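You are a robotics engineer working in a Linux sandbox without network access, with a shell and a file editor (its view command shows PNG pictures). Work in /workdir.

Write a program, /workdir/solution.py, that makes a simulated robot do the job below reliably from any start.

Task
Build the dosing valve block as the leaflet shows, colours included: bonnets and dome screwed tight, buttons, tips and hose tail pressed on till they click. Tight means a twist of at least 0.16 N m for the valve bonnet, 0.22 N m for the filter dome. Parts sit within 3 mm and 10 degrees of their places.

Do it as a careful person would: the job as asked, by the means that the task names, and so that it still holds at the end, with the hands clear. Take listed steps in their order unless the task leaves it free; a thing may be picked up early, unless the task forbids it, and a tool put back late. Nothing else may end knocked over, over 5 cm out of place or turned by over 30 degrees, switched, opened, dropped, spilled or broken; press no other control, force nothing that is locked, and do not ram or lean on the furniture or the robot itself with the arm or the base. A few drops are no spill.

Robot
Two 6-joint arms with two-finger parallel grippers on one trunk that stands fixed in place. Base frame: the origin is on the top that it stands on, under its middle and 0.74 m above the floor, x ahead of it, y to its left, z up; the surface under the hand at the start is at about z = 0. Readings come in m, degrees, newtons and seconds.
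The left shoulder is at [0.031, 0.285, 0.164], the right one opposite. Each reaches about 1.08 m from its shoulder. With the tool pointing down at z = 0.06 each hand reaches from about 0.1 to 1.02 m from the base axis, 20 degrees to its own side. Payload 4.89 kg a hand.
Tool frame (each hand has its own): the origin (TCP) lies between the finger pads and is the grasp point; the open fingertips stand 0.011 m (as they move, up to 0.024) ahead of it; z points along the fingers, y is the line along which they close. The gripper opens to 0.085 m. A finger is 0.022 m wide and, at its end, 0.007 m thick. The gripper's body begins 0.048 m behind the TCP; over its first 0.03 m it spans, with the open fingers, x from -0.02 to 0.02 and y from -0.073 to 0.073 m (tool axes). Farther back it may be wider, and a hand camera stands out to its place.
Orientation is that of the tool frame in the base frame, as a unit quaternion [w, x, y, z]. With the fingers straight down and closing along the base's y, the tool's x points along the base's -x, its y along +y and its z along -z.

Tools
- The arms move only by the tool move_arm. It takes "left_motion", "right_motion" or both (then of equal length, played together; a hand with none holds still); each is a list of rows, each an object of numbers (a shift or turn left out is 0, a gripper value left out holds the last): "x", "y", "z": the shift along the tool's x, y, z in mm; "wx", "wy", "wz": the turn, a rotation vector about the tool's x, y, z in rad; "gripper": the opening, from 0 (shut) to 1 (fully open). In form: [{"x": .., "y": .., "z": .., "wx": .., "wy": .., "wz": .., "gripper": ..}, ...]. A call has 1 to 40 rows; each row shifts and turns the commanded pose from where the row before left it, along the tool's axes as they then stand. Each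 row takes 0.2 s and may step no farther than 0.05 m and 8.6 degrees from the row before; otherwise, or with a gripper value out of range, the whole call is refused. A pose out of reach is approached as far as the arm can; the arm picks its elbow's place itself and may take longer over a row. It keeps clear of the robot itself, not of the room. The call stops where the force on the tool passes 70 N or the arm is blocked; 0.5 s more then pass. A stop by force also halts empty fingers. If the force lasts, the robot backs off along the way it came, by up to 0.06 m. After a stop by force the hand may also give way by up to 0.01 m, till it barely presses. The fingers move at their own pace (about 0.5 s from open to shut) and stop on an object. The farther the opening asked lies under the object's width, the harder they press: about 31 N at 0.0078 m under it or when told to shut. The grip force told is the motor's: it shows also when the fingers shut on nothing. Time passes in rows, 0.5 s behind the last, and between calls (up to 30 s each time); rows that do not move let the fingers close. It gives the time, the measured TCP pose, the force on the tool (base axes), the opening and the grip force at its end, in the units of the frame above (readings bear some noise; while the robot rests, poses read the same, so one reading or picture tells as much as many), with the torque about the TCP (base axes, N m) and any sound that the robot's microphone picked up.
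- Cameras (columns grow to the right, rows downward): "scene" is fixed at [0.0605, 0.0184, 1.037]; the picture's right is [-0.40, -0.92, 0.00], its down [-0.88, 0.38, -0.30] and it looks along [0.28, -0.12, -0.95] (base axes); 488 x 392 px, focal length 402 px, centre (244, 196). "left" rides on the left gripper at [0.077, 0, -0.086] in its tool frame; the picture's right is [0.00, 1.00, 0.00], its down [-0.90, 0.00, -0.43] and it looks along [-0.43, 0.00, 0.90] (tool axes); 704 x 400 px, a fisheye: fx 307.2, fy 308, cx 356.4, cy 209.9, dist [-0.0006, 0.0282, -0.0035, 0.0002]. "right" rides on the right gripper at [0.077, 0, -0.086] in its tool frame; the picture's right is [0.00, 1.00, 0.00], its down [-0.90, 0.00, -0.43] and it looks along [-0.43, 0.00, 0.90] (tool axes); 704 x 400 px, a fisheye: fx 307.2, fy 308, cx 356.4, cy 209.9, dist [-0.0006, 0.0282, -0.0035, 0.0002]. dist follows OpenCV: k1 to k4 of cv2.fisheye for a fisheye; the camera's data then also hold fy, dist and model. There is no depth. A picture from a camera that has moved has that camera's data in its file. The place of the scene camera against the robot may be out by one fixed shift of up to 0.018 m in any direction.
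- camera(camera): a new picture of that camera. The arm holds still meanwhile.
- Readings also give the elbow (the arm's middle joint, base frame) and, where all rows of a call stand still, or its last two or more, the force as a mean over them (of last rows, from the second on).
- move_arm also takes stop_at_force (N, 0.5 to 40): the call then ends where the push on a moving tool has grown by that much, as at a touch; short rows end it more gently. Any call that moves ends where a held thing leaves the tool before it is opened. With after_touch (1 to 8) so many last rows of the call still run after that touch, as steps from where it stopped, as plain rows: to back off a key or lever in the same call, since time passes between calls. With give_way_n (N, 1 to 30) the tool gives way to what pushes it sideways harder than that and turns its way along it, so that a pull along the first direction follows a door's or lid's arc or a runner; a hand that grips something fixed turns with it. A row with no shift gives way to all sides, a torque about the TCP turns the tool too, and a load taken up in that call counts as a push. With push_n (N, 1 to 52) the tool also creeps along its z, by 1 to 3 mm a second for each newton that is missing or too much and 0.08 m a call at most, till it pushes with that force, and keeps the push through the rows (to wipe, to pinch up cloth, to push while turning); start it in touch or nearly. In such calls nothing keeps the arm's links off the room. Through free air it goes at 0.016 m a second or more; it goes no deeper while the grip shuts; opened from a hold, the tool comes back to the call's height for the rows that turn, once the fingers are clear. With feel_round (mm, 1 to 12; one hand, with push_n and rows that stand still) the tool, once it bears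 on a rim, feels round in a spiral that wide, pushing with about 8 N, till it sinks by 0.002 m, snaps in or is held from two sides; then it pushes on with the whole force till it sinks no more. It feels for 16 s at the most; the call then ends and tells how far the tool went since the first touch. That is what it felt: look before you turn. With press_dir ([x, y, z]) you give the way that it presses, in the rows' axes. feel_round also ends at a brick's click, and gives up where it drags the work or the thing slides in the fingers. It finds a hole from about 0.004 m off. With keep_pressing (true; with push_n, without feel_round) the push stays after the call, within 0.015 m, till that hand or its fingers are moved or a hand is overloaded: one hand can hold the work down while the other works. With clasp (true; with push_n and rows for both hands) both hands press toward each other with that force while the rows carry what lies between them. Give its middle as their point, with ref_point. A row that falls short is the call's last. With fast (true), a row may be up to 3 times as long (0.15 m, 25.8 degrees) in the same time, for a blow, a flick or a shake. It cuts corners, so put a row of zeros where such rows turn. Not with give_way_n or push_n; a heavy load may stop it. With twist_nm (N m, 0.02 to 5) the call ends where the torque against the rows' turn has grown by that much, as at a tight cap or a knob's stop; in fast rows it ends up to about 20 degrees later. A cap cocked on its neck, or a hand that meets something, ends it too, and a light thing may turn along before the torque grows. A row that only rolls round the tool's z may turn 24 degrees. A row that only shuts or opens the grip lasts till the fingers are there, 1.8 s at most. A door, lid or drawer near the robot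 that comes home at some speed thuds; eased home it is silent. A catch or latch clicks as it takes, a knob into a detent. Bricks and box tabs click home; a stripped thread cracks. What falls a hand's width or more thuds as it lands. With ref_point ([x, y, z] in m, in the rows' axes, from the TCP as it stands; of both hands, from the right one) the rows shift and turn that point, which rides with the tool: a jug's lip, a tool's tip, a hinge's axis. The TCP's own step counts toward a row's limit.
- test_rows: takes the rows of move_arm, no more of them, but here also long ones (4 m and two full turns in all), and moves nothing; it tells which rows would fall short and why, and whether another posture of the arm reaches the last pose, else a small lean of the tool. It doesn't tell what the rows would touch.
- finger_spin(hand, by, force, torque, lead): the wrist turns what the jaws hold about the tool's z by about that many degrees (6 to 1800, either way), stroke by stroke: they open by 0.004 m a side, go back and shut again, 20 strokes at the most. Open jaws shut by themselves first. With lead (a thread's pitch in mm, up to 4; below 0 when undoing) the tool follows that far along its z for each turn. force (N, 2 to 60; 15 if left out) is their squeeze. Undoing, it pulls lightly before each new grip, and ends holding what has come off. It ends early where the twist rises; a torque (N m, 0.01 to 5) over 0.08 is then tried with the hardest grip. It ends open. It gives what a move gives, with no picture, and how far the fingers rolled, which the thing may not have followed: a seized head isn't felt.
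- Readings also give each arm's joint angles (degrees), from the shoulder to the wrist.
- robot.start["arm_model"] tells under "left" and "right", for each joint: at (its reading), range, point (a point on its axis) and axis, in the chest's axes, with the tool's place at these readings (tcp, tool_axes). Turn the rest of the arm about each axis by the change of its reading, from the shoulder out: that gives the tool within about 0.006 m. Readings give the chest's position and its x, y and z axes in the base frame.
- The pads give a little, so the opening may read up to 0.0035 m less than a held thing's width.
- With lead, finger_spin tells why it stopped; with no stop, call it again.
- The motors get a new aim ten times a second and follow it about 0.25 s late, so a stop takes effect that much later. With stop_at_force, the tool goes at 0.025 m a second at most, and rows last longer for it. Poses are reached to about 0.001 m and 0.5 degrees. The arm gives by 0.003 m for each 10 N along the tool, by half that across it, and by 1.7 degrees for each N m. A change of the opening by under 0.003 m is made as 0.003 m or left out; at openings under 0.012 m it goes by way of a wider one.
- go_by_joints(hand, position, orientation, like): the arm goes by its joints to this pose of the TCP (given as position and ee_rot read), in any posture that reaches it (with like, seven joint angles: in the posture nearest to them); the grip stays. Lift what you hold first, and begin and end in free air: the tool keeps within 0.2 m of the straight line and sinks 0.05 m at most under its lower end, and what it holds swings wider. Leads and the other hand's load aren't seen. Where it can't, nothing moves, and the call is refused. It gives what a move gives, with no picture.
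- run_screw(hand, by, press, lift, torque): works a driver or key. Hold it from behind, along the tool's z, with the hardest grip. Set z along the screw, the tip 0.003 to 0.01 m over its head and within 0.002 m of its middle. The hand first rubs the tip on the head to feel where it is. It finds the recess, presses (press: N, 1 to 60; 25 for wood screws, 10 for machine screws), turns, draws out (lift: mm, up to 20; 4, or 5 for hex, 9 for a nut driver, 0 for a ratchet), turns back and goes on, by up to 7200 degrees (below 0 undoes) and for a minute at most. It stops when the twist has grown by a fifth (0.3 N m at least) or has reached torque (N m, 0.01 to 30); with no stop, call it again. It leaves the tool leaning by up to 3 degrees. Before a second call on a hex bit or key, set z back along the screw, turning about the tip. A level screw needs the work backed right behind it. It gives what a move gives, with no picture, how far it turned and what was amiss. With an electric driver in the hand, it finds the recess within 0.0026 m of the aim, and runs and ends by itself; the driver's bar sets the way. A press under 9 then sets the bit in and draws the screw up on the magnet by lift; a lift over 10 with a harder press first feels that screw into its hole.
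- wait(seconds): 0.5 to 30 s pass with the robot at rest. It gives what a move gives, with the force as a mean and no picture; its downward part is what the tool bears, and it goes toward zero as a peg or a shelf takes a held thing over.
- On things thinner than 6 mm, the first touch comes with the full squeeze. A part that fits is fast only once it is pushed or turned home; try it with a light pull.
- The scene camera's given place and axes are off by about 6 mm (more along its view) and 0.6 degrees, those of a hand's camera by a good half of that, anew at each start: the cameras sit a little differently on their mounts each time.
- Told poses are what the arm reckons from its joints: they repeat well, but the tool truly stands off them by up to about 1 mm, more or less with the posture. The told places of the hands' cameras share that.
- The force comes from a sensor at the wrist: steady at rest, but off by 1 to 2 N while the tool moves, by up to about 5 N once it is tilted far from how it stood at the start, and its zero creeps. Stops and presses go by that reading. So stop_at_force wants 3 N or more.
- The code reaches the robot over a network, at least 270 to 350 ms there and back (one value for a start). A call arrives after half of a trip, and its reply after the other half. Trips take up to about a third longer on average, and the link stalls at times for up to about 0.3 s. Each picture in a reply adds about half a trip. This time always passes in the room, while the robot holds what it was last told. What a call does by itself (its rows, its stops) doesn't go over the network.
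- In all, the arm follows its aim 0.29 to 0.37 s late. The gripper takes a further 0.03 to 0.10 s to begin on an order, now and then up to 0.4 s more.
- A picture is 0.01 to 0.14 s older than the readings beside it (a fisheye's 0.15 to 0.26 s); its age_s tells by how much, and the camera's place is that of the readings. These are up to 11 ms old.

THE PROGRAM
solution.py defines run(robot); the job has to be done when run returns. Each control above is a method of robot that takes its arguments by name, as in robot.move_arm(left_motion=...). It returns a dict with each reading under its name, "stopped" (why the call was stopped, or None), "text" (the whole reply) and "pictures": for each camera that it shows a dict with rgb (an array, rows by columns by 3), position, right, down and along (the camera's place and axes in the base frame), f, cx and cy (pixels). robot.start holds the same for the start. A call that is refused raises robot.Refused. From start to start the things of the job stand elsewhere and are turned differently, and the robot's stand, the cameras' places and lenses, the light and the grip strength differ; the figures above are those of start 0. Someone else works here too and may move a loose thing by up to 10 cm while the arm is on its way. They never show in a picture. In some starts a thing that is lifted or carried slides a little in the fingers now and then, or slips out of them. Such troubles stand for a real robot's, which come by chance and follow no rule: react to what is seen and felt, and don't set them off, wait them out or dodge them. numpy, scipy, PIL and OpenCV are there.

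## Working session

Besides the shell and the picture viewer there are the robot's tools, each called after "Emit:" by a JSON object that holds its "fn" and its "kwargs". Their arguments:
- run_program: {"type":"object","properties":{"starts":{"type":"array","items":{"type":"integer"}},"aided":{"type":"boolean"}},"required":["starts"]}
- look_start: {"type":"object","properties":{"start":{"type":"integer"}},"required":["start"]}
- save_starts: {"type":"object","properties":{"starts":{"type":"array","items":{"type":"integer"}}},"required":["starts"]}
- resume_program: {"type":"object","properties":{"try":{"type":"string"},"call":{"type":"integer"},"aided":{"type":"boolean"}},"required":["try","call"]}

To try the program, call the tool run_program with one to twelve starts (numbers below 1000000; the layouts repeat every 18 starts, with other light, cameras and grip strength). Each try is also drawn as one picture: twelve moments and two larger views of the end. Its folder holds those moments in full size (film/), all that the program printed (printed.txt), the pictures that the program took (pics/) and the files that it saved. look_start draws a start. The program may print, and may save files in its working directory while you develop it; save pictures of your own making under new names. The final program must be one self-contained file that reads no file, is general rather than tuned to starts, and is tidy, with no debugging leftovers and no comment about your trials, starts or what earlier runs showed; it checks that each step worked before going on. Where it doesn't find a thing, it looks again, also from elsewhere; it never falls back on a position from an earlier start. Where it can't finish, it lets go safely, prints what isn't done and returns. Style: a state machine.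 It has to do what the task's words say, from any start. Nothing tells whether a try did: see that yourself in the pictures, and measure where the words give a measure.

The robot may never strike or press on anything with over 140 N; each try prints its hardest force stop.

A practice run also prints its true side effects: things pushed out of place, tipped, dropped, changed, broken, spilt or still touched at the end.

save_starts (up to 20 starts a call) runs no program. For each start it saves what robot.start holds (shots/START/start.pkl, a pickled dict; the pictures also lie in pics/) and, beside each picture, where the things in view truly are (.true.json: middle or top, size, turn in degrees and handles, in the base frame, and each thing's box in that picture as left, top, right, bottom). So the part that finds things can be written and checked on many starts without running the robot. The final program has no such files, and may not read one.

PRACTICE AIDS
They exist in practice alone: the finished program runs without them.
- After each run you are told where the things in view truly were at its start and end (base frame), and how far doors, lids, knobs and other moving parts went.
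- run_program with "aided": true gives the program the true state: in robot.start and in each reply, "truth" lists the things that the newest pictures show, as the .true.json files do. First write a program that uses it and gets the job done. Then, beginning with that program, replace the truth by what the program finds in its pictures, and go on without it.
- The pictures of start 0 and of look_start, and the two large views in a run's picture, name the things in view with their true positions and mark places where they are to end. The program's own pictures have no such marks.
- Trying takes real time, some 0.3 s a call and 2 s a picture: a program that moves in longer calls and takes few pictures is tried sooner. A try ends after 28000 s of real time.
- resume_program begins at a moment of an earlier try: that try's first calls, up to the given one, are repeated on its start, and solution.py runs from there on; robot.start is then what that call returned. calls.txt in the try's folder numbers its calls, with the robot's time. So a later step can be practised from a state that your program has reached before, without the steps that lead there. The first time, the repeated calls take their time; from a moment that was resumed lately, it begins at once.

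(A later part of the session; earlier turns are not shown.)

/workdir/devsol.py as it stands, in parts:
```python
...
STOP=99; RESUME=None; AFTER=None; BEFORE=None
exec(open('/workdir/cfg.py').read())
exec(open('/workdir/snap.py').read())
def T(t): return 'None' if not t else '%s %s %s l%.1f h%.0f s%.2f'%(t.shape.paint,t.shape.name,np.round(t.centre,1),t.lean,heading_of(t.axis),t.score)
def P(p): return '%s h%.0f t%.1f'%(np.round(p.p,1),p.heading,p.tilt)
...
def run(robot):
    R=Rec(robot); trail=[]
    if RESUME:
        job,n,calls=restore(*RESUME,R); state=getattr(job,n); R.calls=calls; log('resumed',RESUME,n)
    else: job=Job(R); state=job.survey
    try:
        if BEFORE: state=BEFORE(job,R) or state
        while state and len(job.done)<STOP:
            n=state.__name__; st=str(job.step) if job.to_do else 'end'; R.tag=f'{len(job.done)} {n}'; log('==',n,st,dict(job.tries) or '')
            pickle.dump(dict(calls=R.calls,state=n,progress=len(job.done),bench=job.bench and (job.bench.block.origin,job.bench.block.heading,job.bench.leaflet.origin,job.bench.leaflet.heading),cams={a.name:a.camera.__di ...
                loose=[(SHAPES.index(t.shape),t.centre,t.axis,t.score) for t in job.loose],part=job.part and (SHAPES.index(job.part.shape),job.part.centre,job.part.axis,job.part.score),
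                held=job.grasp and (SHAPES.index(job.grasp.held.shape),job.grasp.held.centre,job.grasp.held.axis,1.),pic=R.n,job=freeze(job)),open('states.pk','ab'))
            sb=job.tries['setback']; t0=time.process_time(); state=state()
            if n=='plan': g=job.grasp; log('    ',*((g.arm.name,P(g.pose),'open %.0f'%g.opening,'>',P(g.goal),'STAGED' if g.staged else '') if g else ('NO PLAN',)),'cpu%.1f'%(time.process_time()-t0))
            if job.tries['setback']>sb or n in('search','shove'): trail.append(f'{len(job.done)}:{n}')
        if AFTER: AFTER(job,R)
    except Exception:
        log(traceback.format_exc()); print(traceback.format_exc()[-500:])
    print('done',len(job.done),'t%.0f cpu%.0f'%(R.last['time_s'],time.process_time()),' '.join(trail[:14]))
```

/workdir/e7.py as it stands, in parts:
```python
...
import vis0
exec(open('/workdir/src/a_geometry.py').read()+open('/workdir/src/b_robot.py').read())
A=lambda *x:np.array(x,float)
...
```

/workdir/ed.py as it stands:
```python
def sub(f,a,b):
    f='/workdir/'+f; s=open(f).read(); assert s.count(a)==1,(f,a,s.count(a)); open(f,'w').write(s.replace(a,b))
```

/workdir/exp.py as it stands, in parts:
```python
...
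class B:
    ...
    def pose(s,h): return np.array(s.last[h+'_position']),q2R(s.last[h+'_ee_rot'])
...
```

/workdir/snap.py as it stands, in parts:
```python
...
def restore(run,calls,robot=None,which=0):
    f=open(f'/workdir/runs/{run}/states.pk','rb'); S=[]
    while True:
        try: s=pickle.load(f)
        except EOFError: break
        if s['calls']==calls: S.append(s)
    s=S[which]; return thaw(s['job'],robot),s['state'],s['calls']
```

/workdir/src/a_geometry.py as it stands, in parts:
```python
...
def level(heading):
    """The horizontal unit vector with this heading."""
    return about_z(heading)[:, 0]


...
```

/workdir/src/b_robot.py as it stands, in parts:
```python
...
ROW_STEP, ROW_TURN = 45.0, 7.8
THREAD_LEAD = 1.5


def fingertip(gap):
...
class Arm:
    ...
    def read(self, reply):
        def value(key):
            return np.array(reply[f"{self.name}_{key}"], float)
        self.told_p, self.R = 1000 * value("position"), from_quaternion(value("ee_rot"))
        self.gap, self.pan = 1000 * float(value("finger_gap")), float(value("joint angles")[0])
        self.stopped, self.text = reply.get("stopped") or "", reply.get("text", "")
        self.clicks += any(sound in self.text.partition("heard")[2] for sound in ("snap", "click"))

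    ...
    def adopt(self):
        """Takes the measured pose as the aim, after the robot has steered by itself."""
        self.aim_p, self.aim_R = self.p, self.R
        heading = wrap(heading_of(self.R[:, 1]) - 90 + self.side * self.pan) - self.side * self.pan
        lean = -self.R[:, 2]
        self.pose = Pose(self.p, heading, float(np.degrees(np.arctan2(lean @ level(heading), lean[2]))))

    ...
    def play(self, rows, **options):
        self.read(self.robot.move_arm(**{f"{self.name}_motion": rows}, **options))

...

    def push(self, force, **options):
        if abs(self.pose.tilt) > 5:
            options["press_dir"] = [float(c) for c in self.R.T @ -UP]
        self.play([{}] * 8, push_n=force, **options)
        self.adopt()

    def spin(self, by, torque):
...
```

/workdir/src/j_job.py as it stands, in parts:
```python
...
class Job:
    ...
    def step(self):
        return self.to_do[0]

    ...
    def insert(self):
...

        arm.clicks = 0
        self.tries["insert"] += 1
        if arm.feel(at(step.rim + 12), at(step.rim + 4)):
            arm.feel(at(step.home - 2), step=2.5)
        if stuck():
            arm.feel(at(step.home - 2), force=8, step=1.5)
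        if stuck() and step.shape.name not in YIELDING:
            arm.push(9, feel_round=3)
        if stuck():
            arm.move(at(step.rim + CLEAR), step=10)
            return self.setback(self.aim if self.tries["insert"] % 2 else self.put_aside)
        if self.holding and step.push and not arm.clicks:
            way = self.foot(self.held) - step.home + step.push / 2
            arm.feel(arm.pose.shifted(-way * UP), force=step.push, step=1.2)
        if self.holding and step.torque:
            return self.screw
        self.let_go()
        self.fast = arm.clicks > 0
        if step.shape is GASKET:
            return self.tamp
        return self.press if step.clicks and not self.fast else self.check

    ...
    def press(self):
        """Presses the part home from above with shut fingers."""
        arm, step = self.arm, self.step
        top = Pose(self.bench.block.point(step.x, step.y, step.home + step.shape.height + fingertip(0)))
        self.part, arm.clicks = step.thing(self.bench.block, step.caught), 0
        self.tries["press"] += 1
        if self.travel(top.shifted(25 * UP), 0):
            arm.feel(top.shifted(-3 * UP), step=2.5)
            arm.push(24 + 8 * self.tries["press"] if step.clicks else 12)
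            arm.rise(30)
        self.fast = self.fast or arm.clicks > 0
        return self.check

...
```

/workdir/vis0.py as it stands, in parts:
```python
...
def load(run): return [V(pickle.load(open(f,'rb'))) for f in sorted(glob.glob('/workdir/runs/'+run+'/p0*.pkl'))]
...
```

```bash
cd /workdir; cat > e1.py <<'E'
from ed import sub
sub('src/b_robot.py','''    def push(self, force, **options):
        if abs(self.pose.tilt) > 5:
            options["press_dir"] = [float(c) for c in self.R.T @ -UP]
        self.play([{}] * 8, push_n=force, **options)
        self.adopt()
''','''    def bear_down(self, force, rows, **options):
        if abs(self.pose.tilt) > 5:
            options["press_dir"] = [float(c) for c in self.R.T @ -UP]
        self.play(rows, push_n=force, **options)
        self.adopt()

    def push(self, force, wiggle=0.0):
        """Pushes straight down in spite of the arm's give, and circles meanwhile if a radius is given."""
        give = GIVE * force * level(-self.side * self.pan)
        radii = [0, 0, 0, 0.5, *[1] * 12, 0.5, 0, 0] if wiggle else [0] * 8
        path = [wiggle * radius * level(45 * k) - give * min(1, (k + 1) / 3) for k, radius in enumerate(radii)]
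        self.bear_down(force, [dict(zip("xyz", map(float, self.R.T @ step))) for step in np.diff([0 * UP, *path], axis=0)])

    def feel_round(self):
        self.bear_down(9, [{}] * 8, feel_round=3)
''')
sub('src/b_robot.py','''THREAD_LEAD = 1.5
''','''THREAD_LEAD = 1.5
GIVE = 0.07             # how far the hand slips outward for each newton that it pushes down with
''')
sub('src/j_job.py','arm.push(9, feel_round=3)','arm.feel_round()')
sub('src/j_job.py','''        if self.holding and step.torque:
            return self.screw''','''        if self.holding and step.clicks and not arm.clicks:
            arm.push(step.push, wiggle=1.5)
        if self.holding and step.torque:
            return self.screw''')
sub('src/j_job.py','''            arm.push(24 + 8 * self.tries["press"] if step.clicks else 12)
''','''            arm.push(28 if step.clicks else 12)
            if step.clicks and not arm.clicks and not self.fast:
                arm.push(min(36, 16 + 6 * self.tries["press"]), wiggle=2)
''')
E
python e1.py; echo "RESUME=('012_start4',559,); STOP=18
_r=restore
def restore(run,calls,R): return _r(run,calls,R,-1)" > cfg.py; python - <<'E'
import re
s=open('/workdir/devsol.py').read()
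s=s.replace("exec(open('/workdir/cfg.py').read())\nexec(open('/workdir/snap.py').read())","exec(open('/workdir/snap.py').read())\nexec(open('/workdir/cfg.py').read())")
s=s.replace("job,n,calls=restore(*RESUME,R)","job,n,calls=restore(*RESUME[:2],R,*RESUME[2:])")
open('/workdir/devsol.py','w').write(s)
E
echo "RESUME=('012_start4',559,-1)" > cfg.py; cp devsol.py solution.py
```

```text
(no output)
```

Emit:
{"fn": "resume_program", "kwargs": {"try": "012_start4", "call": 559, "aided": true}}

```text
start 4: the program ran to its end; ended at 1470 s after 16 calls; force stops 0; side effects: none; picture: runs/013_start4/film.png
truly, at the start (base frame, m): valve seat middle [0.305, 0.215, 0.016], turned -90.0 degrees; blue valve stem middle [0.355, 0.226, 0.045], turned 158.0 degrees; valve spring middle [0.463, 0.27, 0.019], turned -105.0 degrees; white nozzle middle [0.426, 0.229, 0.027], turned 38.0 degrees; valve seat middle [0.135, -0.209, 0.007], turned 128.0 degrees; red valve stem middle [0.465, -0.205, 0.045], turned -90.0 degrees; valve spring middle [0.465, -0.275, 0.019], turned -90.0 degrees; black nozzle middle [0.385, -0.205, 0.027], turned -90.0 degrees; inlet filter middle [0.168, -0.042, 0.021], turned 160.0 degrees; bowl gasket middle [0.255, -0.065, 0.019], turned -90.0 degrees; valve bonnet middle [0.553, 0.309, 0.02], turned 13.0 degrees; blue valve button middle [0.275, 0.305, 0.017], turned -90.0 degrees; yellow metering tip middle [0.255, 0.145, 0.026], turned -90.0 degrees; valve bonnet middle [0.365, -0.295, 0.035], turned -90.0 degrees; red valve button middle [0.275, -0.295, 0.017], turned -90.0 degrees; purple metering tip middle [0.223, -0.208, 0.016], turned -118.0 degrees
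truly, at the end (base frame, m): valve seat middle [0.424, 0.005, 0.06], turned -89.0 degrees; blue valve stem middle [0.424, 0.005, 0.079], turned 158.0 degrees; valve spring middle [0.423, 0.005, 0.083], turned -30.0 degrees; white nozzle middle [0.373, 0.005, 0.044], turned -25.0 degrees; red valve stem middle [0.425, -0.084, 0.079], turned -91.0 degrees; black nozzle middle [0.373, -0.085, 0.044], turned -98.0 degrees; inlet filter middle [0.425, 0.096, 0.074], turned 146.0 degrees; bowl gasket middle [0.425, 0.096, 0.045], turned -14.0 degrees; valve bonnet middle [0.425, -0.085, 0.071], turned -40.0 degrees; blue valve button middle [0.424, 0.005, 0.114], turned -90.0 degrees; yellow metering tip middle [0.373, 0.005, 0.066], turned -91.0 degrees; valve bonnet middle [0.425, 0.005, 0.071], turned -83.0 degrees; red valve button middle [0.425, -0.084, 0.114], turned -90.0 degrees; purple metering tip middle [0.373, -0.085, 0.066], turned 153.0 degrees; filter dome middle [0.424, 0.095, 0.076], turned -97.0 degrees; hose tail middle [0.372, 0.095, 0.054], turned -90.0 degrees
done 18 t1470 cpu2
```

```bash
cd /workdir; cut -c1-220 runs/013_start4/log.txt; python sm.py 012_start{5,6,7,8} | cut -c1-2300
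```

```text
resumed ('012_start4', 559, -1) insert
== insert purple tip (right) 
#560 12/1435s move_a r [354.7 -85.7  93.4] F [ 0.  -1.8  1.7] Tz 0.21 g 13.6/34 {'stop_at_force': 4.5}  
#561 19/1437s move_a r [354.7 -85.5  86.8] F [ 0.  -2.2  0.7] Tz 0.24 g 13.6/33 {'stop_at_force': 4.5} stopped in row 6 (right hand): TOUCH 
#562 29/1440s move_a r [354.7 -85.4  84.9] F [ 0.6 -2.1  2.6] Tz 0.24 g 13.6/34 {'stop_at_force': 15} stopped in row 9 (right hand): TOUCH 
#563 52/1444s move_a r [354.3 -85.8  84.6] F [ 0.4 -2.9 14.8] Tz 0.22 g 13.6/34 {'push_n': 15, 'press_dir': [0.7625915986928455, -0.00628791692981839, 0.6468496855508112]}  
#564 59/1447s move_a r [354.3 -85.8  84.8] F [ 0.3 -2.1  0.9] Tz 0.24 g 21.6/0   
#565 62/1449s move_a r [354.7 -86.1 129.3] F [ 0.3 -2.2  0.4] Tz 0.22 g 21.6/0   
== press purple tip (right) {'insert': 1}
#567 66/1453s move_a r [372.8 -86.1 129.7] F [ 0.8 -0.4  1.5] Tz 0.01 g 0.0/27   
#568 72/1456s move_a r [374.3 -85.3 109.4] F [ 1.  -0.6  2.7] Tz 0.02 g 0.0/24 {'stop_at_force': 4.5} stopped in row 11 (right hand): TOUCH 
#569 84/1459s move_a r [372.6 -85.3 103.6] F [-2.  -0.5 28.1] Tz 0.00 g 0.0/23 {'push_n': 28}  heard: snap
#570 89/1461s move_a r [372.2 -86.5 122.6] F [ 0.6 -0.6  0.6] Tz -0.01 g 0.0/27   
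== check purple tip (right) {'insert': 1, 'press': 1}
#572 93/1464s move_a r [361.5 -85.3 105.3] F [ 0.  -1.5  1.5] Tz 0.08 g 84.8/0   
#573 pic 1 17 check
    in_place purple tip (right) [-0.  -0.1 -1.6] lean 1.3 s0.97 snug 0.39 cpu0.1
== choose end 
== finish end 
#575 102/1470s move_a r [ 479.5 -500.1  361.1] F [ 0.9 -0.2  1.2] Tz 0.00 g 84.8/0   
===== 012_start5
#92 seat (right) : PLAN left [304.4 114.4 40.5] h0 t0.0 open 34 > [425. -185. 87.] h0 t0.0 APPR follow [304.5 114.8 15.6] l0.0 h64 s1.26 d[0.2 0.4 -0.] snug 0.72 PICK CARR AIM in_hand seat d[-0.1 0 0.] turn[0 0.2 -0.] s0.82 snug 0.46 INSE <feel_r> CHEC at [0 -0.4 1.8] lean 2.6 s0.85 snug 0.44
#187 spring (right) : INSP examine CHOO SEAR survey steel spring [497.1 83.5 18.8] l0.0 h-161 s0.94 CHOO PLAN left [497.1 83.5 40.9] h-15 t0.0 open 26 > [424.8 -185. 119.7] h0 t0.0 APPR follow [497.7 82.9 18.8] l0.0 h-108 s0.35 d[0.5 -0.6 0.] snug 0.46 PICK CARR AIM in_hand spring d[0 -0.1 0.] turn[0 0 -0.] s1.06 snug 0.52 INSE CHEC at [0 0 0.8] lean 1.2 s0.76 snug 0.49
#268 bonnet (right) : INSP examine [552.3 173.2 19.7] l89.2 h-123 s1.07 snug 0.46 n3 cpu2.7 PLAN left [545.8 163.1 35.3] h57 t0.0 open 51 > [467.8 234.6 43.7] h60 t-0.8 STAGED cpu5.0 APPR follow [552. 173.3 19.6] l89.2 h-122 s1.01 d[-0.3 0.1 -0.1] snug 0.45 PICK CARR AIM in_hand bonnet d[-0.5 0 0.1] turn[0 0.1 -0.] s0.91 snug 0.47 SET_ INSP examine [472.2 246.7 28.6] l89.4 h-120 s1.12 snug 0.49 n3 cpu2.5 PLAN left [461.3 227.8 38.6] h-120 t50.0 open 51 > [478.8 253.7 56.5] h-120 t-39.4 STAGED APPR follow [471.6 246.6 28.6] l89.4 h-121 s0.92 d[-0.6 -0.1 -0.] snug 0.46 PICK <the held thing left the tool > CARR LOST SEAR survey white bonnet [330.5 43.3 28.3] l90.0 h-12 s0.70 cpu8.5 CHOO INSP examine CHOO SEAR survey white bonnet [451.4 231.2 34.6] l0.0 h163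 s0.54 cpu6.7 CHOO INSP examine [462.3 241.6 28.6] l89.4 h-126 s1.11 snug 0.45 n2 PLAN left [447.3 220.7 38.6] h-126 t50.0 open 51 > [478.8 253.7 60.5] h-120 t-39.4 STAGED APPR follow [461.9 241.6 28.6] l89.4 h-126 s0.97 d[-0.4 -0.1 -0.] snug 0.53 PICK CARR AIM in_hand bonnet d[-0.9 -0.2 1.5] turn[0.1 0.3 -0.1] s1.03 snug 0.62 SET_ INSP examine [472.8 244.8 35.5] l0.0 h45 s0.91 snug 0.56 n2 PLAN left [472.8 244.8 62.9] h0 t0.0 open 51 > [424.4 -184.8 106.] h0 t-0.0 APPR follow [472.8 245. 35.5] l0.0 h57 s1.12 d[-0.1 0.2 -0.] snug 0.58 PICK CARR AIM in_hand bonnet d[0.1 -0.1 0.2] turn[0.1 -0.3 0.] s1.07 snug 0.53 INSE SCRE CHEC at [0 0 -0.2] lean 0.5 s1.03 snug 0.65
#423 white nozzle (middle) : PLAN left [418.5 205.3 54.7] h0 t0.0 open 34 > [372.1 -95.1 80.5] h0 t0.0 APPR follow [419.4 204.7 26.3] l0.0 h11 s0.01 d[0.8 -0.6 0.] snug 0.29 INSP examine [438.2 191.5 20.5] l93.4 h-28 s1.02 snug 0.42 n2 cpu2.4 PLAN left [456.1 181.9 35.4] h-28 t35.0 open 34 > [360.7 -83.7 71.5] h-45 t-58.4 APPR follow [438.6 191.3 20.5] l93.4 h-28 s1.22 d[0.4 -0.2 -0.] snug 0.80 PICK CARR AIM in_hand nozzle d[0 0 0.1] turn[0 -0.2 -0.] s0.38 snug 0.53 INSE CHEC at [0 0.1 -0.3] lean 1.4 s1.16 snug 0.73
===== 012_start6
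#243 dome (left) : INSP examine [435.1 255.3 37.3] l0.0 h-161 s1.21 snug 0.52 n2 PLAN left [435.1 255.3 62.8] h0 t0.0 open 51 > [424.9 -4.9 109.8] h0 t0.0 APPR follow [434.9 254.9 37.3] l0.0 h-164 s0.00 d[-0.1 -0.4 -0.] snug 0.58 PICK CARR AIM in_hand dome d[-0.1 0 0.1] turn[0 -0.3 -0.] s1.22 snug 0.52 INSE SCRE CHEC at [0 0.4 5.9] lean 0.8 s0.53 snug 0.35 CHEC at [-0.2 0.5 0.7] lean 1.7 s0.61 snug 0.41
===== 012_start7
#457 purple tip (right) : INSP examine [131.4 -119.5 7.5] l89.8 h112 s1.33 snug 0.61 n3 cpu3.4 PLAN right [131.4 -119.5 33.4] h22 t0.0 open 42 > [174.7 -116. 41.8] h0 t0.0 STAGED APPR follow [131.2 -119.7 7.5] l89.8 h112 s0.86 d[-0.3 -0.2 0.] snug 0.64 PICK INSP examine [132. -120.5 7.2] l89.9 h112 s1.33 snug 0.61 n3 cpu3.3 PLAN right [132. -120.5 33.4] h22 t0.0 open 42 > [174.7 -116. 42.1] h0 t0.0 STAGED APPR follow [132.2 -120.4 7.2] l89.9 h112 s0.86 d[0.2 0.1 -0.] snug 0.63 PICK INSP examine [131. -118.2 7.2] l89.7 h112 s1.36 snug 0.58 n3 cpu3.8 PLAN right [131. -118.2 33.4] h22 t0.0 open 42 > [174.7 -116. 42.] h0 t0.0 STAGED APPR follow [131. -118.3 7.2] l89.7 h112 s0.86 d[0 -0.1 -0.] snug 0.65 PICK INSP examine [130.1 -115.8 7.3] l90.1 h113 s1.35 snug 0.63 n3 cpu3.2 PLAN right [133. -114.6 34.9] h23 t10.0 open 42 > [177.8 -116. 43.5] h0 t10.0 STAGED APPR follow [130 -115.5 7.3] l90.1 h112 s0.90 d[-0.1 0.3 -0.] snug 0.71 PICK INSP examine [130.4 -117.1 7.4] l90.0 h113 s1.35 snug 0.61 n3 cpu4.4 PLAN right [127.6 -118.3 31.1] h23 t-10.0 open 42 > [171.5 -116. 39.6] h0 t-10.0 STAGED APPR follow [130.3 -116.7 7.4] l90.0 h113 s0.89 d[-0.1 0.3 -0.] snug 0.62 PICK CARR AIM in_hand tip d[-0.3 -0.1 -0.] turn[0.1 0 -0.1] s0.81 snug 0.42 SET_ INSP examine [174.4 -116.4 16.2] l90.4 h90 s1.25 snug 0.65 n3 cpu3.3 PLAN right [174.5 -103.3 31.6] h90 t60.0 open 25 > [307.4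 -185.4 86.2] h0 t-30.4 APPR follow [174.1 -116.5 16.2] l90.4 h89 s1.01 d[-0.3 -0.1 -0.] snug 0.50 PICK CARR AIM in_hand tip d[-0.5 0 -0.1] turn[0 -0.1 0.] s0.65 snug 0.44 INSE PRES CHEC at [0 0.1 -0.6] lean 1.1 s1.19 snug 0.52
===== 012_start8
#218 dome (left) : INSP examine [317.4 -113.4 78.6] l34.0 h100 s0.48 snug 0.12 n2 cpu2.0 CHOO SEAR survey cpu7.0 CHOO SEAR survey brass hose tail [204.2 64.7 33.7] l0.0 h152 s1.38 blue button [224.5 304.6 18.2] l0.0 h47 s1.37 red button [224.3 -295.2 18.6] l0.0 h37 s1.35 yellow tip [204.7 144.3 25.5] l0.0 h-149 s1.34 white nozzle [319.5 187.6 27.2] l0.0 h130 s1.31 white bonnet [314.5 -295.2 35.7] l0.0 h59 s1.27 white bonnet [385.1 354.8 38.9] l0.0 h-167 s0.96 black nozzle [334.2 -205.2 27.3] l0.0 h56 s0.96 purple tip [128. -37.6 7.9] l88.3 h168 s0.99 black dome [320 -118.9 71.7] l0.0 h138 s0.35 cpu22.4 CHOO INSP examine [305.1 -118.3 78.2] l32.6 h140 s0.18 snug 0.28 n2 CHOO SEAR survey cpu6.6 CHOO SEAR survey red button [224. -295.4 18.5] l0.0 h34 s1.38 blue button [224.7 304.5 17.5] l0.0 h43 s1.35 yellow tip [204.8 144.8 26.1] l0.0 h-178 s1.27 brass hose tail [204.5 64.5 33.5] l0.0 h-179 s1.24 white bonnet [314.3 -295.4 35.8] l0.0 h72 s1.24 white nozzle [319.9 187.4 27.2] l0.0 h121 s1.23 black nozzle [334. -205.5 27.6] l0.0 h48 s1.00 white bonnet [385.9 353.8 37.] l0.0 h109 s0.86 purple tip [127.8 -37.3 7.6] l88.9 h168 s0.85 black dome [321.3 -118.5 71.7] l0.0 h-144 s0.43 cpu22.3 CHOO INSP examine [316.6 -116. 78.7] l36.6 h100 s0.45 snug 0.23 n2 CHOO SEAR survey cpu6.8 CHOO SEAR survey blue button [224.4 304.4 18.2] l0.0 h-10 s1.37 white bonnet [314.5 -295.3 36.4] l0.0 h76 s1.34 red button [224.2 -295.4 18.4] l0.0 h31 s1.34 white nozzle [319.5 187.5 27.3] l0.0 h-37 s1.33 yellow tip [204.5 144.5 26.3] l0.0 h-176 s1.24 brass hose tail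 [204. 65. 33.4] l0.0 h42 s1.21 black dome [384.4 354.5 37.7] l0.0 h-106 s1.01 black nozzle [334.3 -205.4 27.2] l0.0 h65 s0.94 purple tip [126.5 -37.3 8.] l88.7 h-12 s1.08 white bonnet [320.5 109.1 69.7] l0.0 h-95 s0.37 cpu10.5 CHOO PLAN left [384.4 354.5 63.2] h0 t0.0 open 51 > [374.5 94.7 110.1] h0 t0.0 APPR follow [384.9 354.6 37.6] l0.0 h-138 s1.45 d[0.4 0.1 -0.] snug 0.63 PICK CARR AIM in_hand dome d[0 0.1 0.1] turn[0 -0.1 0.] s1.17 snug 0.54 INSE SCRE CHEC at [0 0.4 -1.6] lean 0.4 s1.00 snug 0.55
#425 bonnet (right) : INSP examine CHOO SEAR survey white bonnet [445.3 240.2 37.6] l5.9 h141 s0.85 CHOO INSP examine [455.7 244.2 28.5] l88.3 h-152 s1.02 snug 0.59 n2 PLAN left [439.1 235.4 41.4] h28 t-35.0 open 51 > [364. 291.2 54.9] h30 t53.3 STAGED APPR follow [456. 244.1 28.4] l88.3 h-152 s0.85 d[0.3 -0.1 -0.1] snug 0.45 PICK CARR AIM in_hand bonnet d[0.2 0 0.3] turn[0 0.4 -0.] s0.93 snug 0.42 SET_ INSP examine [352.6 285.2 35.7] l0.0 h-56 s1.17 snug 0.57 n2 PLAN left [352.6 285.2 63.1] h-15 t0.0 open 51 > [374.2 -84.9 107.] h0 t-0.0 APPR follow [352.7 284.9 35.7] l0.0 h-125 s1.18 d[0.1 -0.3 -0.] snug 0.59 PICK CARR AIM in_hand bonnet d[0.1 0.1 0.1] turn[0.1 0.1 0.] s1.12 snug 0.62 INSE SCRE CHEC at [0.1 -0.1 -0.] lean 0.5 s1.04 snug 0.57
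```

```bash
cd /workdir; cat > t39.py <<'E'
"""when did things move: timeline of true positions between pictures"""
import sys,pickle,glob,numpy as np
for run in sys.argv[1:]:
    last={}; print('==',run)
    for f in sorted(glob.glob(f'runs/{run}/p[0-9]*.pkl')):
        h,pic,r,tag,T=pickle.load(open(f,'rb'))
        for t in T or []:
            c=np.array(t['centre'])*1000; key=t.get('id') or t['name']; L=last.setdefault(key,[])
            twin=2 if key in('valve seat','valve spring','valve bonnet') else 1
            if len(L)<twin and all(np.linalg.norm(c-x[0])>30 for x in L): L.append([c,f[-7:-4],tag,t.get('tilt')]); continue
            x=min(L,key=lambda x:np.linalg.norm(c-x[0])); d=np.linalg.norm(c-x[0])
            if d>4 and c[2]<40 and x[0][2]<48 and 'shirt' not in key and 'aim' not in tag: print(' ',key,x[0].round(),'tilt',x[3],x[1],x[2],'->',c.round(),'tilt',t.get('tilt'),f[-7:-4],tag)
            x[:]=[c,f[-7:-4],tag,t.get('tilt')]
E
python t39.py 012_start{4,5,6,7,8,10,11,12,14,15,16} | cut -c1-170
```

```text
== 012_start4
  purple metering tip [ 226. -206.   40.] tilt 90 109 17 aim -> [ 225. -206.   16.] tilt 90 110 17 inspect
== 012_start5
  valve bonnet [472. 247.  29.] tilt 90 066 10 approach -> [462. 242.  29.] tilt 90 067 10 search
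  purple metering tip [ 225. -145.   39.] tilt 90 112 17 aim -> [ 224. -145.   16.] tilt 90 113 17 inspect
== 012_start6
  valve seat [ 226. -316.   38.] tilt 1 033 2 aim -> [ 225. -315.   16.] tilt 0 034 2 inspect
== 012_start7
  purple metering tip [ 174. -116.   38.] tilt 94 108 17 aim -> [ 174. -116.   16.] tilt 90 109 17 inspect
== 012_start8
== 012_start10
  valve bonnet [402. 276.  29.] tilt 90 024 0 aim -> [420. 261.  29.] tilt 90 025 0 check
  purple metering tip [ 232. -172.   16.] tilt 90 024 0 aim -> [ 228. -174.   16.] tilt 90 025 0 check
  purple metering tip [282. -74.  40.] tilt 91 115 17 aim -> [280. -77.  16.] tilt 90 116 17 inspect
== 012_start11
  inlet filter [ 225. -165.   41.] tilt 90 036 3 aim -> [ 224. -165.   19.] tilt 90 037 3 inspect
  valve bonnet [ 365. -395.   35.] tilt 0 061 8 check -> [ 432. -407.   35.] tilt 0 062 9 approach
  valve bonnet [354. 185.  35.] tilt 180 071 9 inspect -> [368. 192.  35.] tilt 180 072 9 inspect
  purple metering tip [ 182. -221.    7.] tilt 90 124 17 approach -> [ 154. -236.    7.] tilt 90 125 17 inspect
  purple metering tip [ 224. -175.   37.] tilt 90 129 17 aim -> [ 224. -175.   16.] tilt 90 130 17 inspect
== 012_start12
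  purple metering tip [ 275. -297.   37.] tilt 87 090 17 aim -> [ 275. -297.   16.] tilt 90 091 17 inspect
== 012_start14
  purple metering tip [ 183. -266.    7.] tilt 90 103 17 approach -> [ 178. -266.    7.] tilt 90 104 17 inspect
  purple metering tip [ 178. -266.    7.] tilt 90 106 17 inspect -> [ 171. -263.    7.] tilt 90 107 17 inspect
  purple metering tip [ 224. -175.   39.] tilt 90 111 17 aim -> [ 224. -175.   16.] tilt 90 112 17 inspect
== 012_start15
  valve seat [ 226. -296.   38.] tilt 0 027 1 aim -> [ 225. -296.   16.] tilt 0 028 1 inspect
  blue valve button [275. 205.  17.] tilt 0 069 11 approach -> [270. 206.  17.] tilt 0 070 11 search
  purple metering tip [ 297. -334.   16.] tilt 90 098 17 inspect -> [ 344. -268.   16.] tilt 90 099 17 inspect
  purple metering tip [ 314. -296.   39.] tilt 90 111 17 aim -> [ 315. -295.   16.] tilt 90 112 17 inspect
== 012_start16
  purple metering tip [ 314. -295.   38.] tilt 90 095 17 aim -> [ 314. -295.   16.] tilt 90 096 17 inspect
```

```bash
cd /workdir; cat src/g_finding.py; cat src/d_shapes.py
```

```text
# ---------------------------------------------------------------- finding the parts

SURE, LIKELY, DOUBTFUL = 0.8, 0.5, 0.3      # scores of a match
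LYING = {"stem": (98, 70), "nozzle": (90, 78), "hose tail": (90, 104), "gasket": ()}
RAISED = {"gasket": (0, 7), "hose tail": (0, 2), "tip": (0, 2)}       # by their stands
REVERSIBLE = ("spring", "gasket")


def resting(shape, point, axis):
    """The shape with this axis, lying or standing on the given point."""
    r, z = shape.corners.T
    drop = (r * np.hypot(axis[0], axis[1]) - (z - shape.height / 2) * axis[2]).max()
    return Thing(shape, point + drop * UP, axis)


def axes_at(leans, apart):
    return [about_z(heading) @ about_y(lean)[:, 2] for lean in leans for heading in range(0, 360, apart)]


def lying_axes(shape):
    """The ways in which a shape can lie: on its head, level, or with one end of it on the ground."""
    return [-UP, *axes_at(LYING.get(shape.name, (90,)), 15)]


def disc(radius, step):
    points = lattice(*[np.arange(-radius, radius + 0.1, step)] * 2, [0], 0)[:, :3]
    return points[np.linalg.norm(points, axis=1) <= radius]


class Finder:
    """Finds parts in a set of pictures, in which the given solids may hide them."""

    def __init__(self, bench, views, screens=()):
        self.bench, self.views, self.screens = bench, views, screens

    def shown(self, view, points):
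        shown = view.sees(points) & self.bench.in_sight(view.eye, points)
        if self.screens and shown.any():
            rays = unit(view.eye - points)
            for screen in self.screens:
                ahead = ((screen.centre - points) * rays).sum(axis=1, keepdims=True)
                near = np.linalg.norm(points + np.maximum(ahead, 0) * rays - screen.centre, axis=1) < screen.shape.reach
                along = np.maximum(ahead[near] + screen.shape.reach * np.linspace(-1, 1, 25), 1.5)
                walk = points[near, None] + along[..., None] * rays[near, None]
                shown[near] &= screen.distance(walk).min(axis=1) > -0.2
        return shown

    def around(self, point):
        """A finder with the three pictures that show a point best."""
        points = point + np.vstack([12 * np.eye(3), -12 * np.eye(3)[:2]])
        views = [view for view in self.views if (view.sees(points) & self.bench.in_sight(view.eye, points)).mean() > 0.6]
        return Finder(self.bench, sorted(views, key=lambda view: np.linalg.norm(view.eye - point))[:3], self.screens)

    def rate(self, thing, shifts):
        """How well the pictures bear out a thing's outline and paints, for each shifted copy of it."""
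        total, weights = np.zeros(len(shifts)), 0.0
        for view in self.views:
            edges, tangents, faces, paints = thing.seen_from(view.eye)
            on_edge, on_face = np.split(self.shown(view, np.vstack([edges, faces])), [len(edges)])
            if on_edge.sum() < 8 or not on_face.any():
                continue
            thin = max(1, on_edge.sum() // 45) if len(shifts) > 1 else 1
            outline = view.support(edges[on_edge][::thin], tangents[on_edge][::thin], shifts)
            pixels, paints = view.project(faces[on_face][::thin] + shifts[:, None]), paints[on_face][::thin]
            colour = sum(view.read(paint, pixels[:, paints == paint]).sum(axis=1) for paint in set(paints)) / len(paints)
            total += on_edge.mean() * outline * ramp(colour, 0.25, 0.9)
            weights += on_edge.mean()
        return total / max(weights, 0.5 * len(self.views), 0.5) / thing.shape.par

    def slid(self, thing, shifts):
        """The thing, shifted by the best of the given shifts."""
        scores = self.rate(thing, shifts)
        return replace(thing, centre=thing.centre + shifts[scores.argmax()], score=float(scores.max()))

    def edges_of(self, thing, reach):
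        """For each piece of a thing's outline in each picture: where it is, and what View.find_edges tells."""
        pieces = [(np.zeros((0, 3)), np.zeros(0), np.zeros(0, bool), np.zeros((0, 3)))]
        for view in self.views:
            edges, tangents, _, _ = thing.seen_from(view.eye)
            seen = self.shown(view, edges)
            if seen.any():
                pieces.append((edges[seen], *view.find_edges(edges[seen], tangents[seen], reach)))
        return [np.concatenate(column) for column in zip(*pieces)]

    def snugness(self, thing):
        """The share of a thing's outline that lies right on an edge of the pictures."""
        _, offsets, found, _ = self.edges_of(thing, 2)
        return (found * np.exp(-(offsets / 0.7) ** 2)).sum() / (len(found) + 5)

    def refine(self, thing, spread, axes=np.eye(3)):
        """Moves a thing onto the pictures' edges; spread says how far it may shift along and turn about the axes."""
        strayed = np.zeros(6)
        for reach in (4, 3, 2, 2):
            points, offsets, found, slopes = self.edges_of(thing, reach)
            slopes = np.hstack([slopes @ axes, np.radians(np.cross(points - thing.centre, slopes)) @ axes])
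            # The errors along an outline hang together, so a picture counts as a few readings only.
            trust = min(1, np.sqrt((20 * len(self.views) + 1) / (found.sum() + 1)))
            step = robust_step(slopes[found], offsets[found], max(0.5, reach / 4), trust * np.array(spread), strayed)
            strayed += step
            thing = replace(thing, centre=thing.centre + axes @ step[:3], axis=rotation(axes @ step[3:]) @ thing.axis)
        return self.slid(thing, np.zeros((1, 3)))

    def settle(self, thing):
        """Refines a guess; a thing stands straight unless leaning fits it clearly better."""
        free = self.refine(thing, [6, 6, 2, 10, 10, 10])
        if abs(free.axis[2]) < 0.98:
            return free
        straight = self.refine(replace(free, axis=np.sign(free.axis[2]) * UP), [6, 6, 1, 0.01, 0.01, 0.01])
        return free if free.score > straight.score + 0.06 else straight

    def search(self, shape, point, axes, radius, tries=3):
        """The best match of a shape near a point, resting with one of the given axes; None if there is none."""
        finder = self.around(point)
        if not finder.views:
            return None
        shifts = disc(radius, np.linalg.norm(finder.views[0].eye - point) / 125)
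        grounds = self.bench.ground(point + shifts)
        guesses = [finder.slid(resting(shape, np.append(point[:2], ground + raised), axis), shifts[grounds == ground])
                   for ground, axis in product(set(grounds), axes)
                   for raised in (RAISED.get(shape.name, (0,)) if axis[2] > 0.9 else (0,))]
        guesses = sorted(guesses, key=lambda guess: -guess.score)[:tries]
        return max((finder.settle(guess) for guess in guesses if guess.score > 0.25),
                   key=lambda match: match.score, default=None)

    def tidied(self, thing):
        """The thing, no lower than the ground lets it be, and right side up if that is all the same."""
        if thing.shape.name in REVERSIBLE and thing.lean > 90:
            thing = thing.flipped()
        lowest = resting(thing.shape, np.append(thing.centre[:2], self.bench.ground(thing.centre)), thing.axis).centre
        return replace(thing, centre=lowest) if 0 < lowest[2] - thing.centre[2] < 3 else thing

    def examine(self, shape, point, radius):
        """The best match of a shape that rests near a point in any way, with its two ends told apart."""
        match = self.search(shape, point, [UP, *lying_axes(shape), *axes_at((35, 72), 20)], radius, tries=6)
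        if match and shape.name not in REVERSIBLE:
            other = self.settle(self.slid(match.flipped(), np.outer(np.arange(-4, 4.1, 0.5), match.axis)))
            match = max(match, other, key=lambda thing: self.snugness(thing) + 0.5 * thing.score - 0.25 * (thing.lean > 130))
        return match and self.tidied(match)

    def follow(self, thing):
        """Where a resting thing is now, if it has moved by a few millimetres at most."""
        spread = [2, 2, 0.3, 0.01, 0.01, 0.01 if thing.lean < 1 else 5]
        return max((self.refine(start, spread) for start in (thing, self.slid(thing, disc(6, 0.8)))),
                   key=lambda match: match.score - 0.03 * np.linalg.norm(match.centre - thing.centre))

    def in_hand(self, thing, tool_R):
        """Where a held thing sits between the pads: about as it was taken, or where it has slid to."""
        swing = 0.01 if thing.shape is SPRING else 6        # its coils would pass for the ends of a leaning spring
        kept = self.refine(thing, [1, 0.3, 0.5, 0.5, swing / 6, 0.5], tool_R)
        shifts = np.outer(np.arange(-9, 9.1, 0.7), tool_R[:, 0])
        turned = [replace(thing, axis=rotation(k * swing * tool_R[:, 1]) @ thing.axis) for k in range(-4, 5)]
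        start = max((self.slid(guess, shifts) for guess in turned), key=lambda guess: guess.score)
        slid = self.refine(start, [2, 0.3, 2, 0.5, swing, 0.5], tool_R)
        return slid if self.snugness(slid) > self.snugness(kept) + 0.15 else kept

    def in_place(self, step):
        """The part of a step as it sits in or over its place; None if it isn't there."""
        rises = np.arange(-2, step.rim - step.home + 2, 0.5)
        seen = self.slid(step.thing(self.bench.block, step.home), np.outer(rises, UP))
        seen = self.refine(seen, [0.3, 0.6, 3, 3, 3, 0.01])
        return seen if seen.score > DOUBTFUL else None

    def block_now(self):
        """The block as the pictures show it, if they bear that out; else as it was known."""
        block = self.bench.block
        marks = self.refine(Landmarks(LANDMARKS[0][0], block.origin, block.R[:, 0]), [1, 1, 0.01, 0.01, 0.01, 0.2])
        return marks.block if self.snugness(marks) > 0.4 else block

    def survey(self, wanted, known):
        """Finds as many of each shape as wanted, keeping off the things already known."""
        plan = Plan(self.views, lambda points: self.bench.ground(points) + 11, self.bench.in_sight)
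        free, clutter = self.bench.open_ground(plan.points), plan.clutter()
        matches = []
        for upright, shape in product((True, False), sorted(wanted, key=lambda shape: shape.paint in GREYS)):
            likely = cv2.GaussianBlur(plan.paint(shape.paint), (0, 0), shape.radius / 2 / plan.STEP)
            if shape.paint in GREYS:
                likely = clutter * (0.7 + likely) * (upright | (self.bench.stands.away > 6))
                for thing in known + [match for match in matches if match.score > SURE]:
                    likely *= thing.distance(plan.points) > 8
            radius = max(14, (0.7 if shape.paint in GREYS else 0.4) * shape.height)
            for spot in plan.peaks(likely * free, 0.06, 0.7 * shape.radius + 10, 50 if upright else 20):
                sure = [match for match in matches if match.score > SURE]
                if not upright and sum(match.shape is shape for match in sure) >= wanted[shape]:
                    break
                if any(thing.distance(spot) < (8 if thing.shape is shape else 0) for thing in known + sure):
                    continue
                match = self.search(shape, spot, [UP] if upright else lying_axes(shape), radius)
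                if match and self.bench.open_ground(match.centre) and not any(map(match.overlaps, known)):
                    matches = [other for other in matches if not match.beats(other)]
                    matches += [] if any(other.beats(match) for other in matches) else [match]
        found = []
        for match in sorted(matches, key=self.promise, reverse=True):
            if (match.score > DOUBTFUL and not any(map(match.overlaps, found))
                    and sum(thing.shape is match.shape for thing in found) < wanted[match.shape]):
                found.append(match)
        return [self.tidied(match) for match in found]

    def promise(self, match):
        """A match's score, less for what is rare: a part on its head, or on the block."""
        on_block = self.bench.ground(match.centre) > self.bench.table + MAT_HEIGHT + 1
        return match.score * (1 - match.lean / 500) * (0.6 if on_block else 1)


# ---------------------------------------------------------------- turned shapes

class Shape:
    """A turned part. Its profile runs from the foot's middle round to the top's middle.

    Each row holds a radius, a height and the paint of the stretch that begins there:
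    "" where its colour tells nothing, None where its edges tell nothing either.
    par is the share of its outline that a picture usually bears out.
    """

    def __init__(self, name, paint, profile, par=0.7):
        self.name, self.par = name, par
        self.corners = np.array([row[:2] for row in profile], float)
        self.paints = [row[2] for row in profile[:-1]]
        self.radius, self.height = self.corners.max(axis=0)
        self.paint = paint
        self.sections = np.array([(max(a[0], b[0]), a[1], b[1])
                                  for a, b in zip(self.corners, self.corners[1:]) if b[1] > a[1]]).reshape(-1, 3)
        self.bore, self.reach = self.corners[:, 0].min(), np.hypot(self.radius, self.height / 2)
        self.solid = np.zeros((1000, 400), np.uint8)
        cv2.fillPoly(self.solid, [np.round(10 * self.corners + [0, 100]).astype(np.int32)], 1)
        self.solid = cv2.erode(self.solid, np.ones((5, 5), np.uint8))
        self.looks = {}

    def shows(self, points, eye):
        """Which points of the surface the part doesn't hide itself."""
        walk = points[:, None] + unit(eye - points)[:, None] * np.arange(0.8, 75, 0.8)[:, None]
        out = np.minimum(10 * np.hypot(walk[..., 0], walk[..., 1]), 399).astype(int)
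        return ~self.solid[np.clip(10 * walk[..., 2] + 100, 0, 999).astype(int), out].any(axis=1)

    def look(self, eye_out, eye_up):
        """The outline (points, tangents) and the faces (points, paints) seen from the +x side."""
        slant = round(np.degrees(np.arctan2(eye_out, eye_up - self.height / 2)) / 4)
        far = round(6 * np.log(np.hypot(eye_out, eye_up - self.height / 2)))
        if (slant, far) not in self.looks:
            eye = np.exp(far / 6) * about_y(4 * slant + 0.1)[:, 2] + self.height / 2 * UP
            self.looks[slant, far] = (*self.outline(eye), *self.faces(eye))
        return self.looks[slant, far]

    def outline(self, eye):
        stretches = np.diff(self.corners, axis=0)
        normals = unit(stretches[:, ::-1] * [1, -1])
        spacing = max(1.6, self.radius / 7)
        points, tangents = [], []
        for k, (r, z) in enumerate(self.corners[1:-1], start=1):
            if None in self.paints[k - 1:k + 1]:
                continue
            turn = np.linspace(0, 2 * np.pi, max(int(2 * np.pi * r / spacing), 8), endpoint=False)
            below, above = (n[0] * (eye[0] * np.cos(turn) - r) + n[1] * (eye[2] - z) > 0
                            for n in normals[k - 1:k + 1])
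            crease = normals[k - 1] @ normals[k] < 0.5 or self.paints[k - 1] != self.paints[k]
            turn = turn[(below != above) | (below & crease)]
            points.append(round_axis(r, turn, z))
            tangents.append(round_axis(1, turn + np.pi / 2, 0))
        for corner, stretch, normal, paint in zip(self.corners, stretches, normals, self.paints):
            count = int(np.linalg.norm(stretch) / spacing)
            if normal[0] < 0.05 or not count or paint is None:
                continue
            r, z = (corner + ((np.arange(count) + 0.5) / count)[:, None] * stretch).T
            cosine = (r - normal[1] / normal[0] * (eye[2] - z)) / eye[0]
            r, z, cosine = (a[abs(cosine) < 1] for a in (r, z, cosine))
            for turn in (np.arccos(cosine), -np.arccos(cosine)):
                points.append(round_axis(r, turn, z))
                tangents.append(unit(round_axis(stretch[0], turn, stretch[1])))
        points, tangents = np.vstack(points), np.vstack(tangents)
        shown = self.shows(points, eye)
        return points[shown], tangents[shown]

    def faces(self, eye):
        stretches = np.diff(self.corners, axis=0)
        areas = np.cumsum(np.linalg.norm(stretches, axis=1) * (self.corners[:-1, 0] + self.corners[1:, 0]))
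        along = np.interp((np.arange(200) + 0.5) / 200, np.append(0, areas) / areas[-1], np.arange(len(self.corners)))
        k, turn = along.astype(int), 2.39996 * np.arange(200)
        r, z = (self.corners[k] + (along - k)[:, None] * stretches[k]).T
        points = round_axis(r, turn, z)
        facing = (unit(round_axis(stretches[k, 1], turn, -stretches[k, 0])) * unit(eye - points)).sum(axis=1)
        paints = np.array([paint or "" for paint in self.paints])[k]
        shown = (facing > 0.3) & self.shows(points, eye) & (paints != "")
        return points[shown], paints[shown]


def round_axis(radius, turn, height):
    return np.stack(np.broadcast_arrays(radius * np.cos(turn), radius * np.sin(turn), height + 0.0), axis=-1)


@dataclass(eq=False)
class Thing:
    """A shape at a place: the middle of its length, and the way from its foot to its top."""
    shape: Shape
    centre: np.ndarray
    axis: np.ndarray
    score: float = 0.0

    def at(self, height):
        """The point on the axis at this height over the foot."""
        return self.centre + (height - self.shape.height / 2) * self.axis

    def seen_from(self, eye):
        foot = self.at(0)
        up = (eye - foot) @ self.axis
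        out = eye - foot - up * self.axis + 1e-6
        axes = np.array([unit(out), np.cross(self.axis, unit(out)), self.axis])
        edges, tangents, faces, paints = self.shape.look(np.linalg.norm(out), up)
        return foot + edges @ axes, tangents @ axes, foot + faces @ axes, paints

    @property
    def lean(self):
        return angle_between(self.axis, UP)

    def distance(self, points):
        d = points - self.at(0)
        along = (d @ self.axis)[..., None]
        out = np.sqrt(np.maximum((d * d).sum(axis=-1, keepdims=True) - along ** 2, 0))
        radius, low, high = self.shape.sections.T
        outside = np.maximum(out - radius, self.shape.bore - out if self.shape.bore else -np.inf)
        return corner_distance(outside, np.maximum(low - along, along - high)).min(axis=-1)

    def balls(self):
        heights = np.linspace(0.15, 0.85, 4) * self.shape.height
        return np.array([[*self.at(height), np.hypot(self.shape.radius, heights[0])] for height in heights])

    def held_at(self, pose):
        """This thing in the frame of a tool."""
        return replace(self, centre=(self.centre - pose.p) @ pose.R, axis=self.axis @ pose.R)

    def carried_by(self, pose):
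        """This thing of a tool's frame in the base frame."""
        return replace(self, centre=pose.R @ self.centre + pose.p, axis=pose.R @ self.axis)

    def flipped(self):
        return replace(self, axis=-self.axis)

    def sinks_into(self, other):
        core = self.balls()[:, :3]
        return (other.distance(core) + self.distance(core)).min() < -2 or other.distance(core).min() < 0

    def overlaps(self, other):
        return self.sinks_into(other) or other.sinks_into(self) or np.linalg.norm(self.centre - other.centre) < 8

    def beats(self, other):
        """Whether this is the better of two matches of the same part."""
        return other.shape is self.shape and self.score >= other.score and self.overlaps(other)
```

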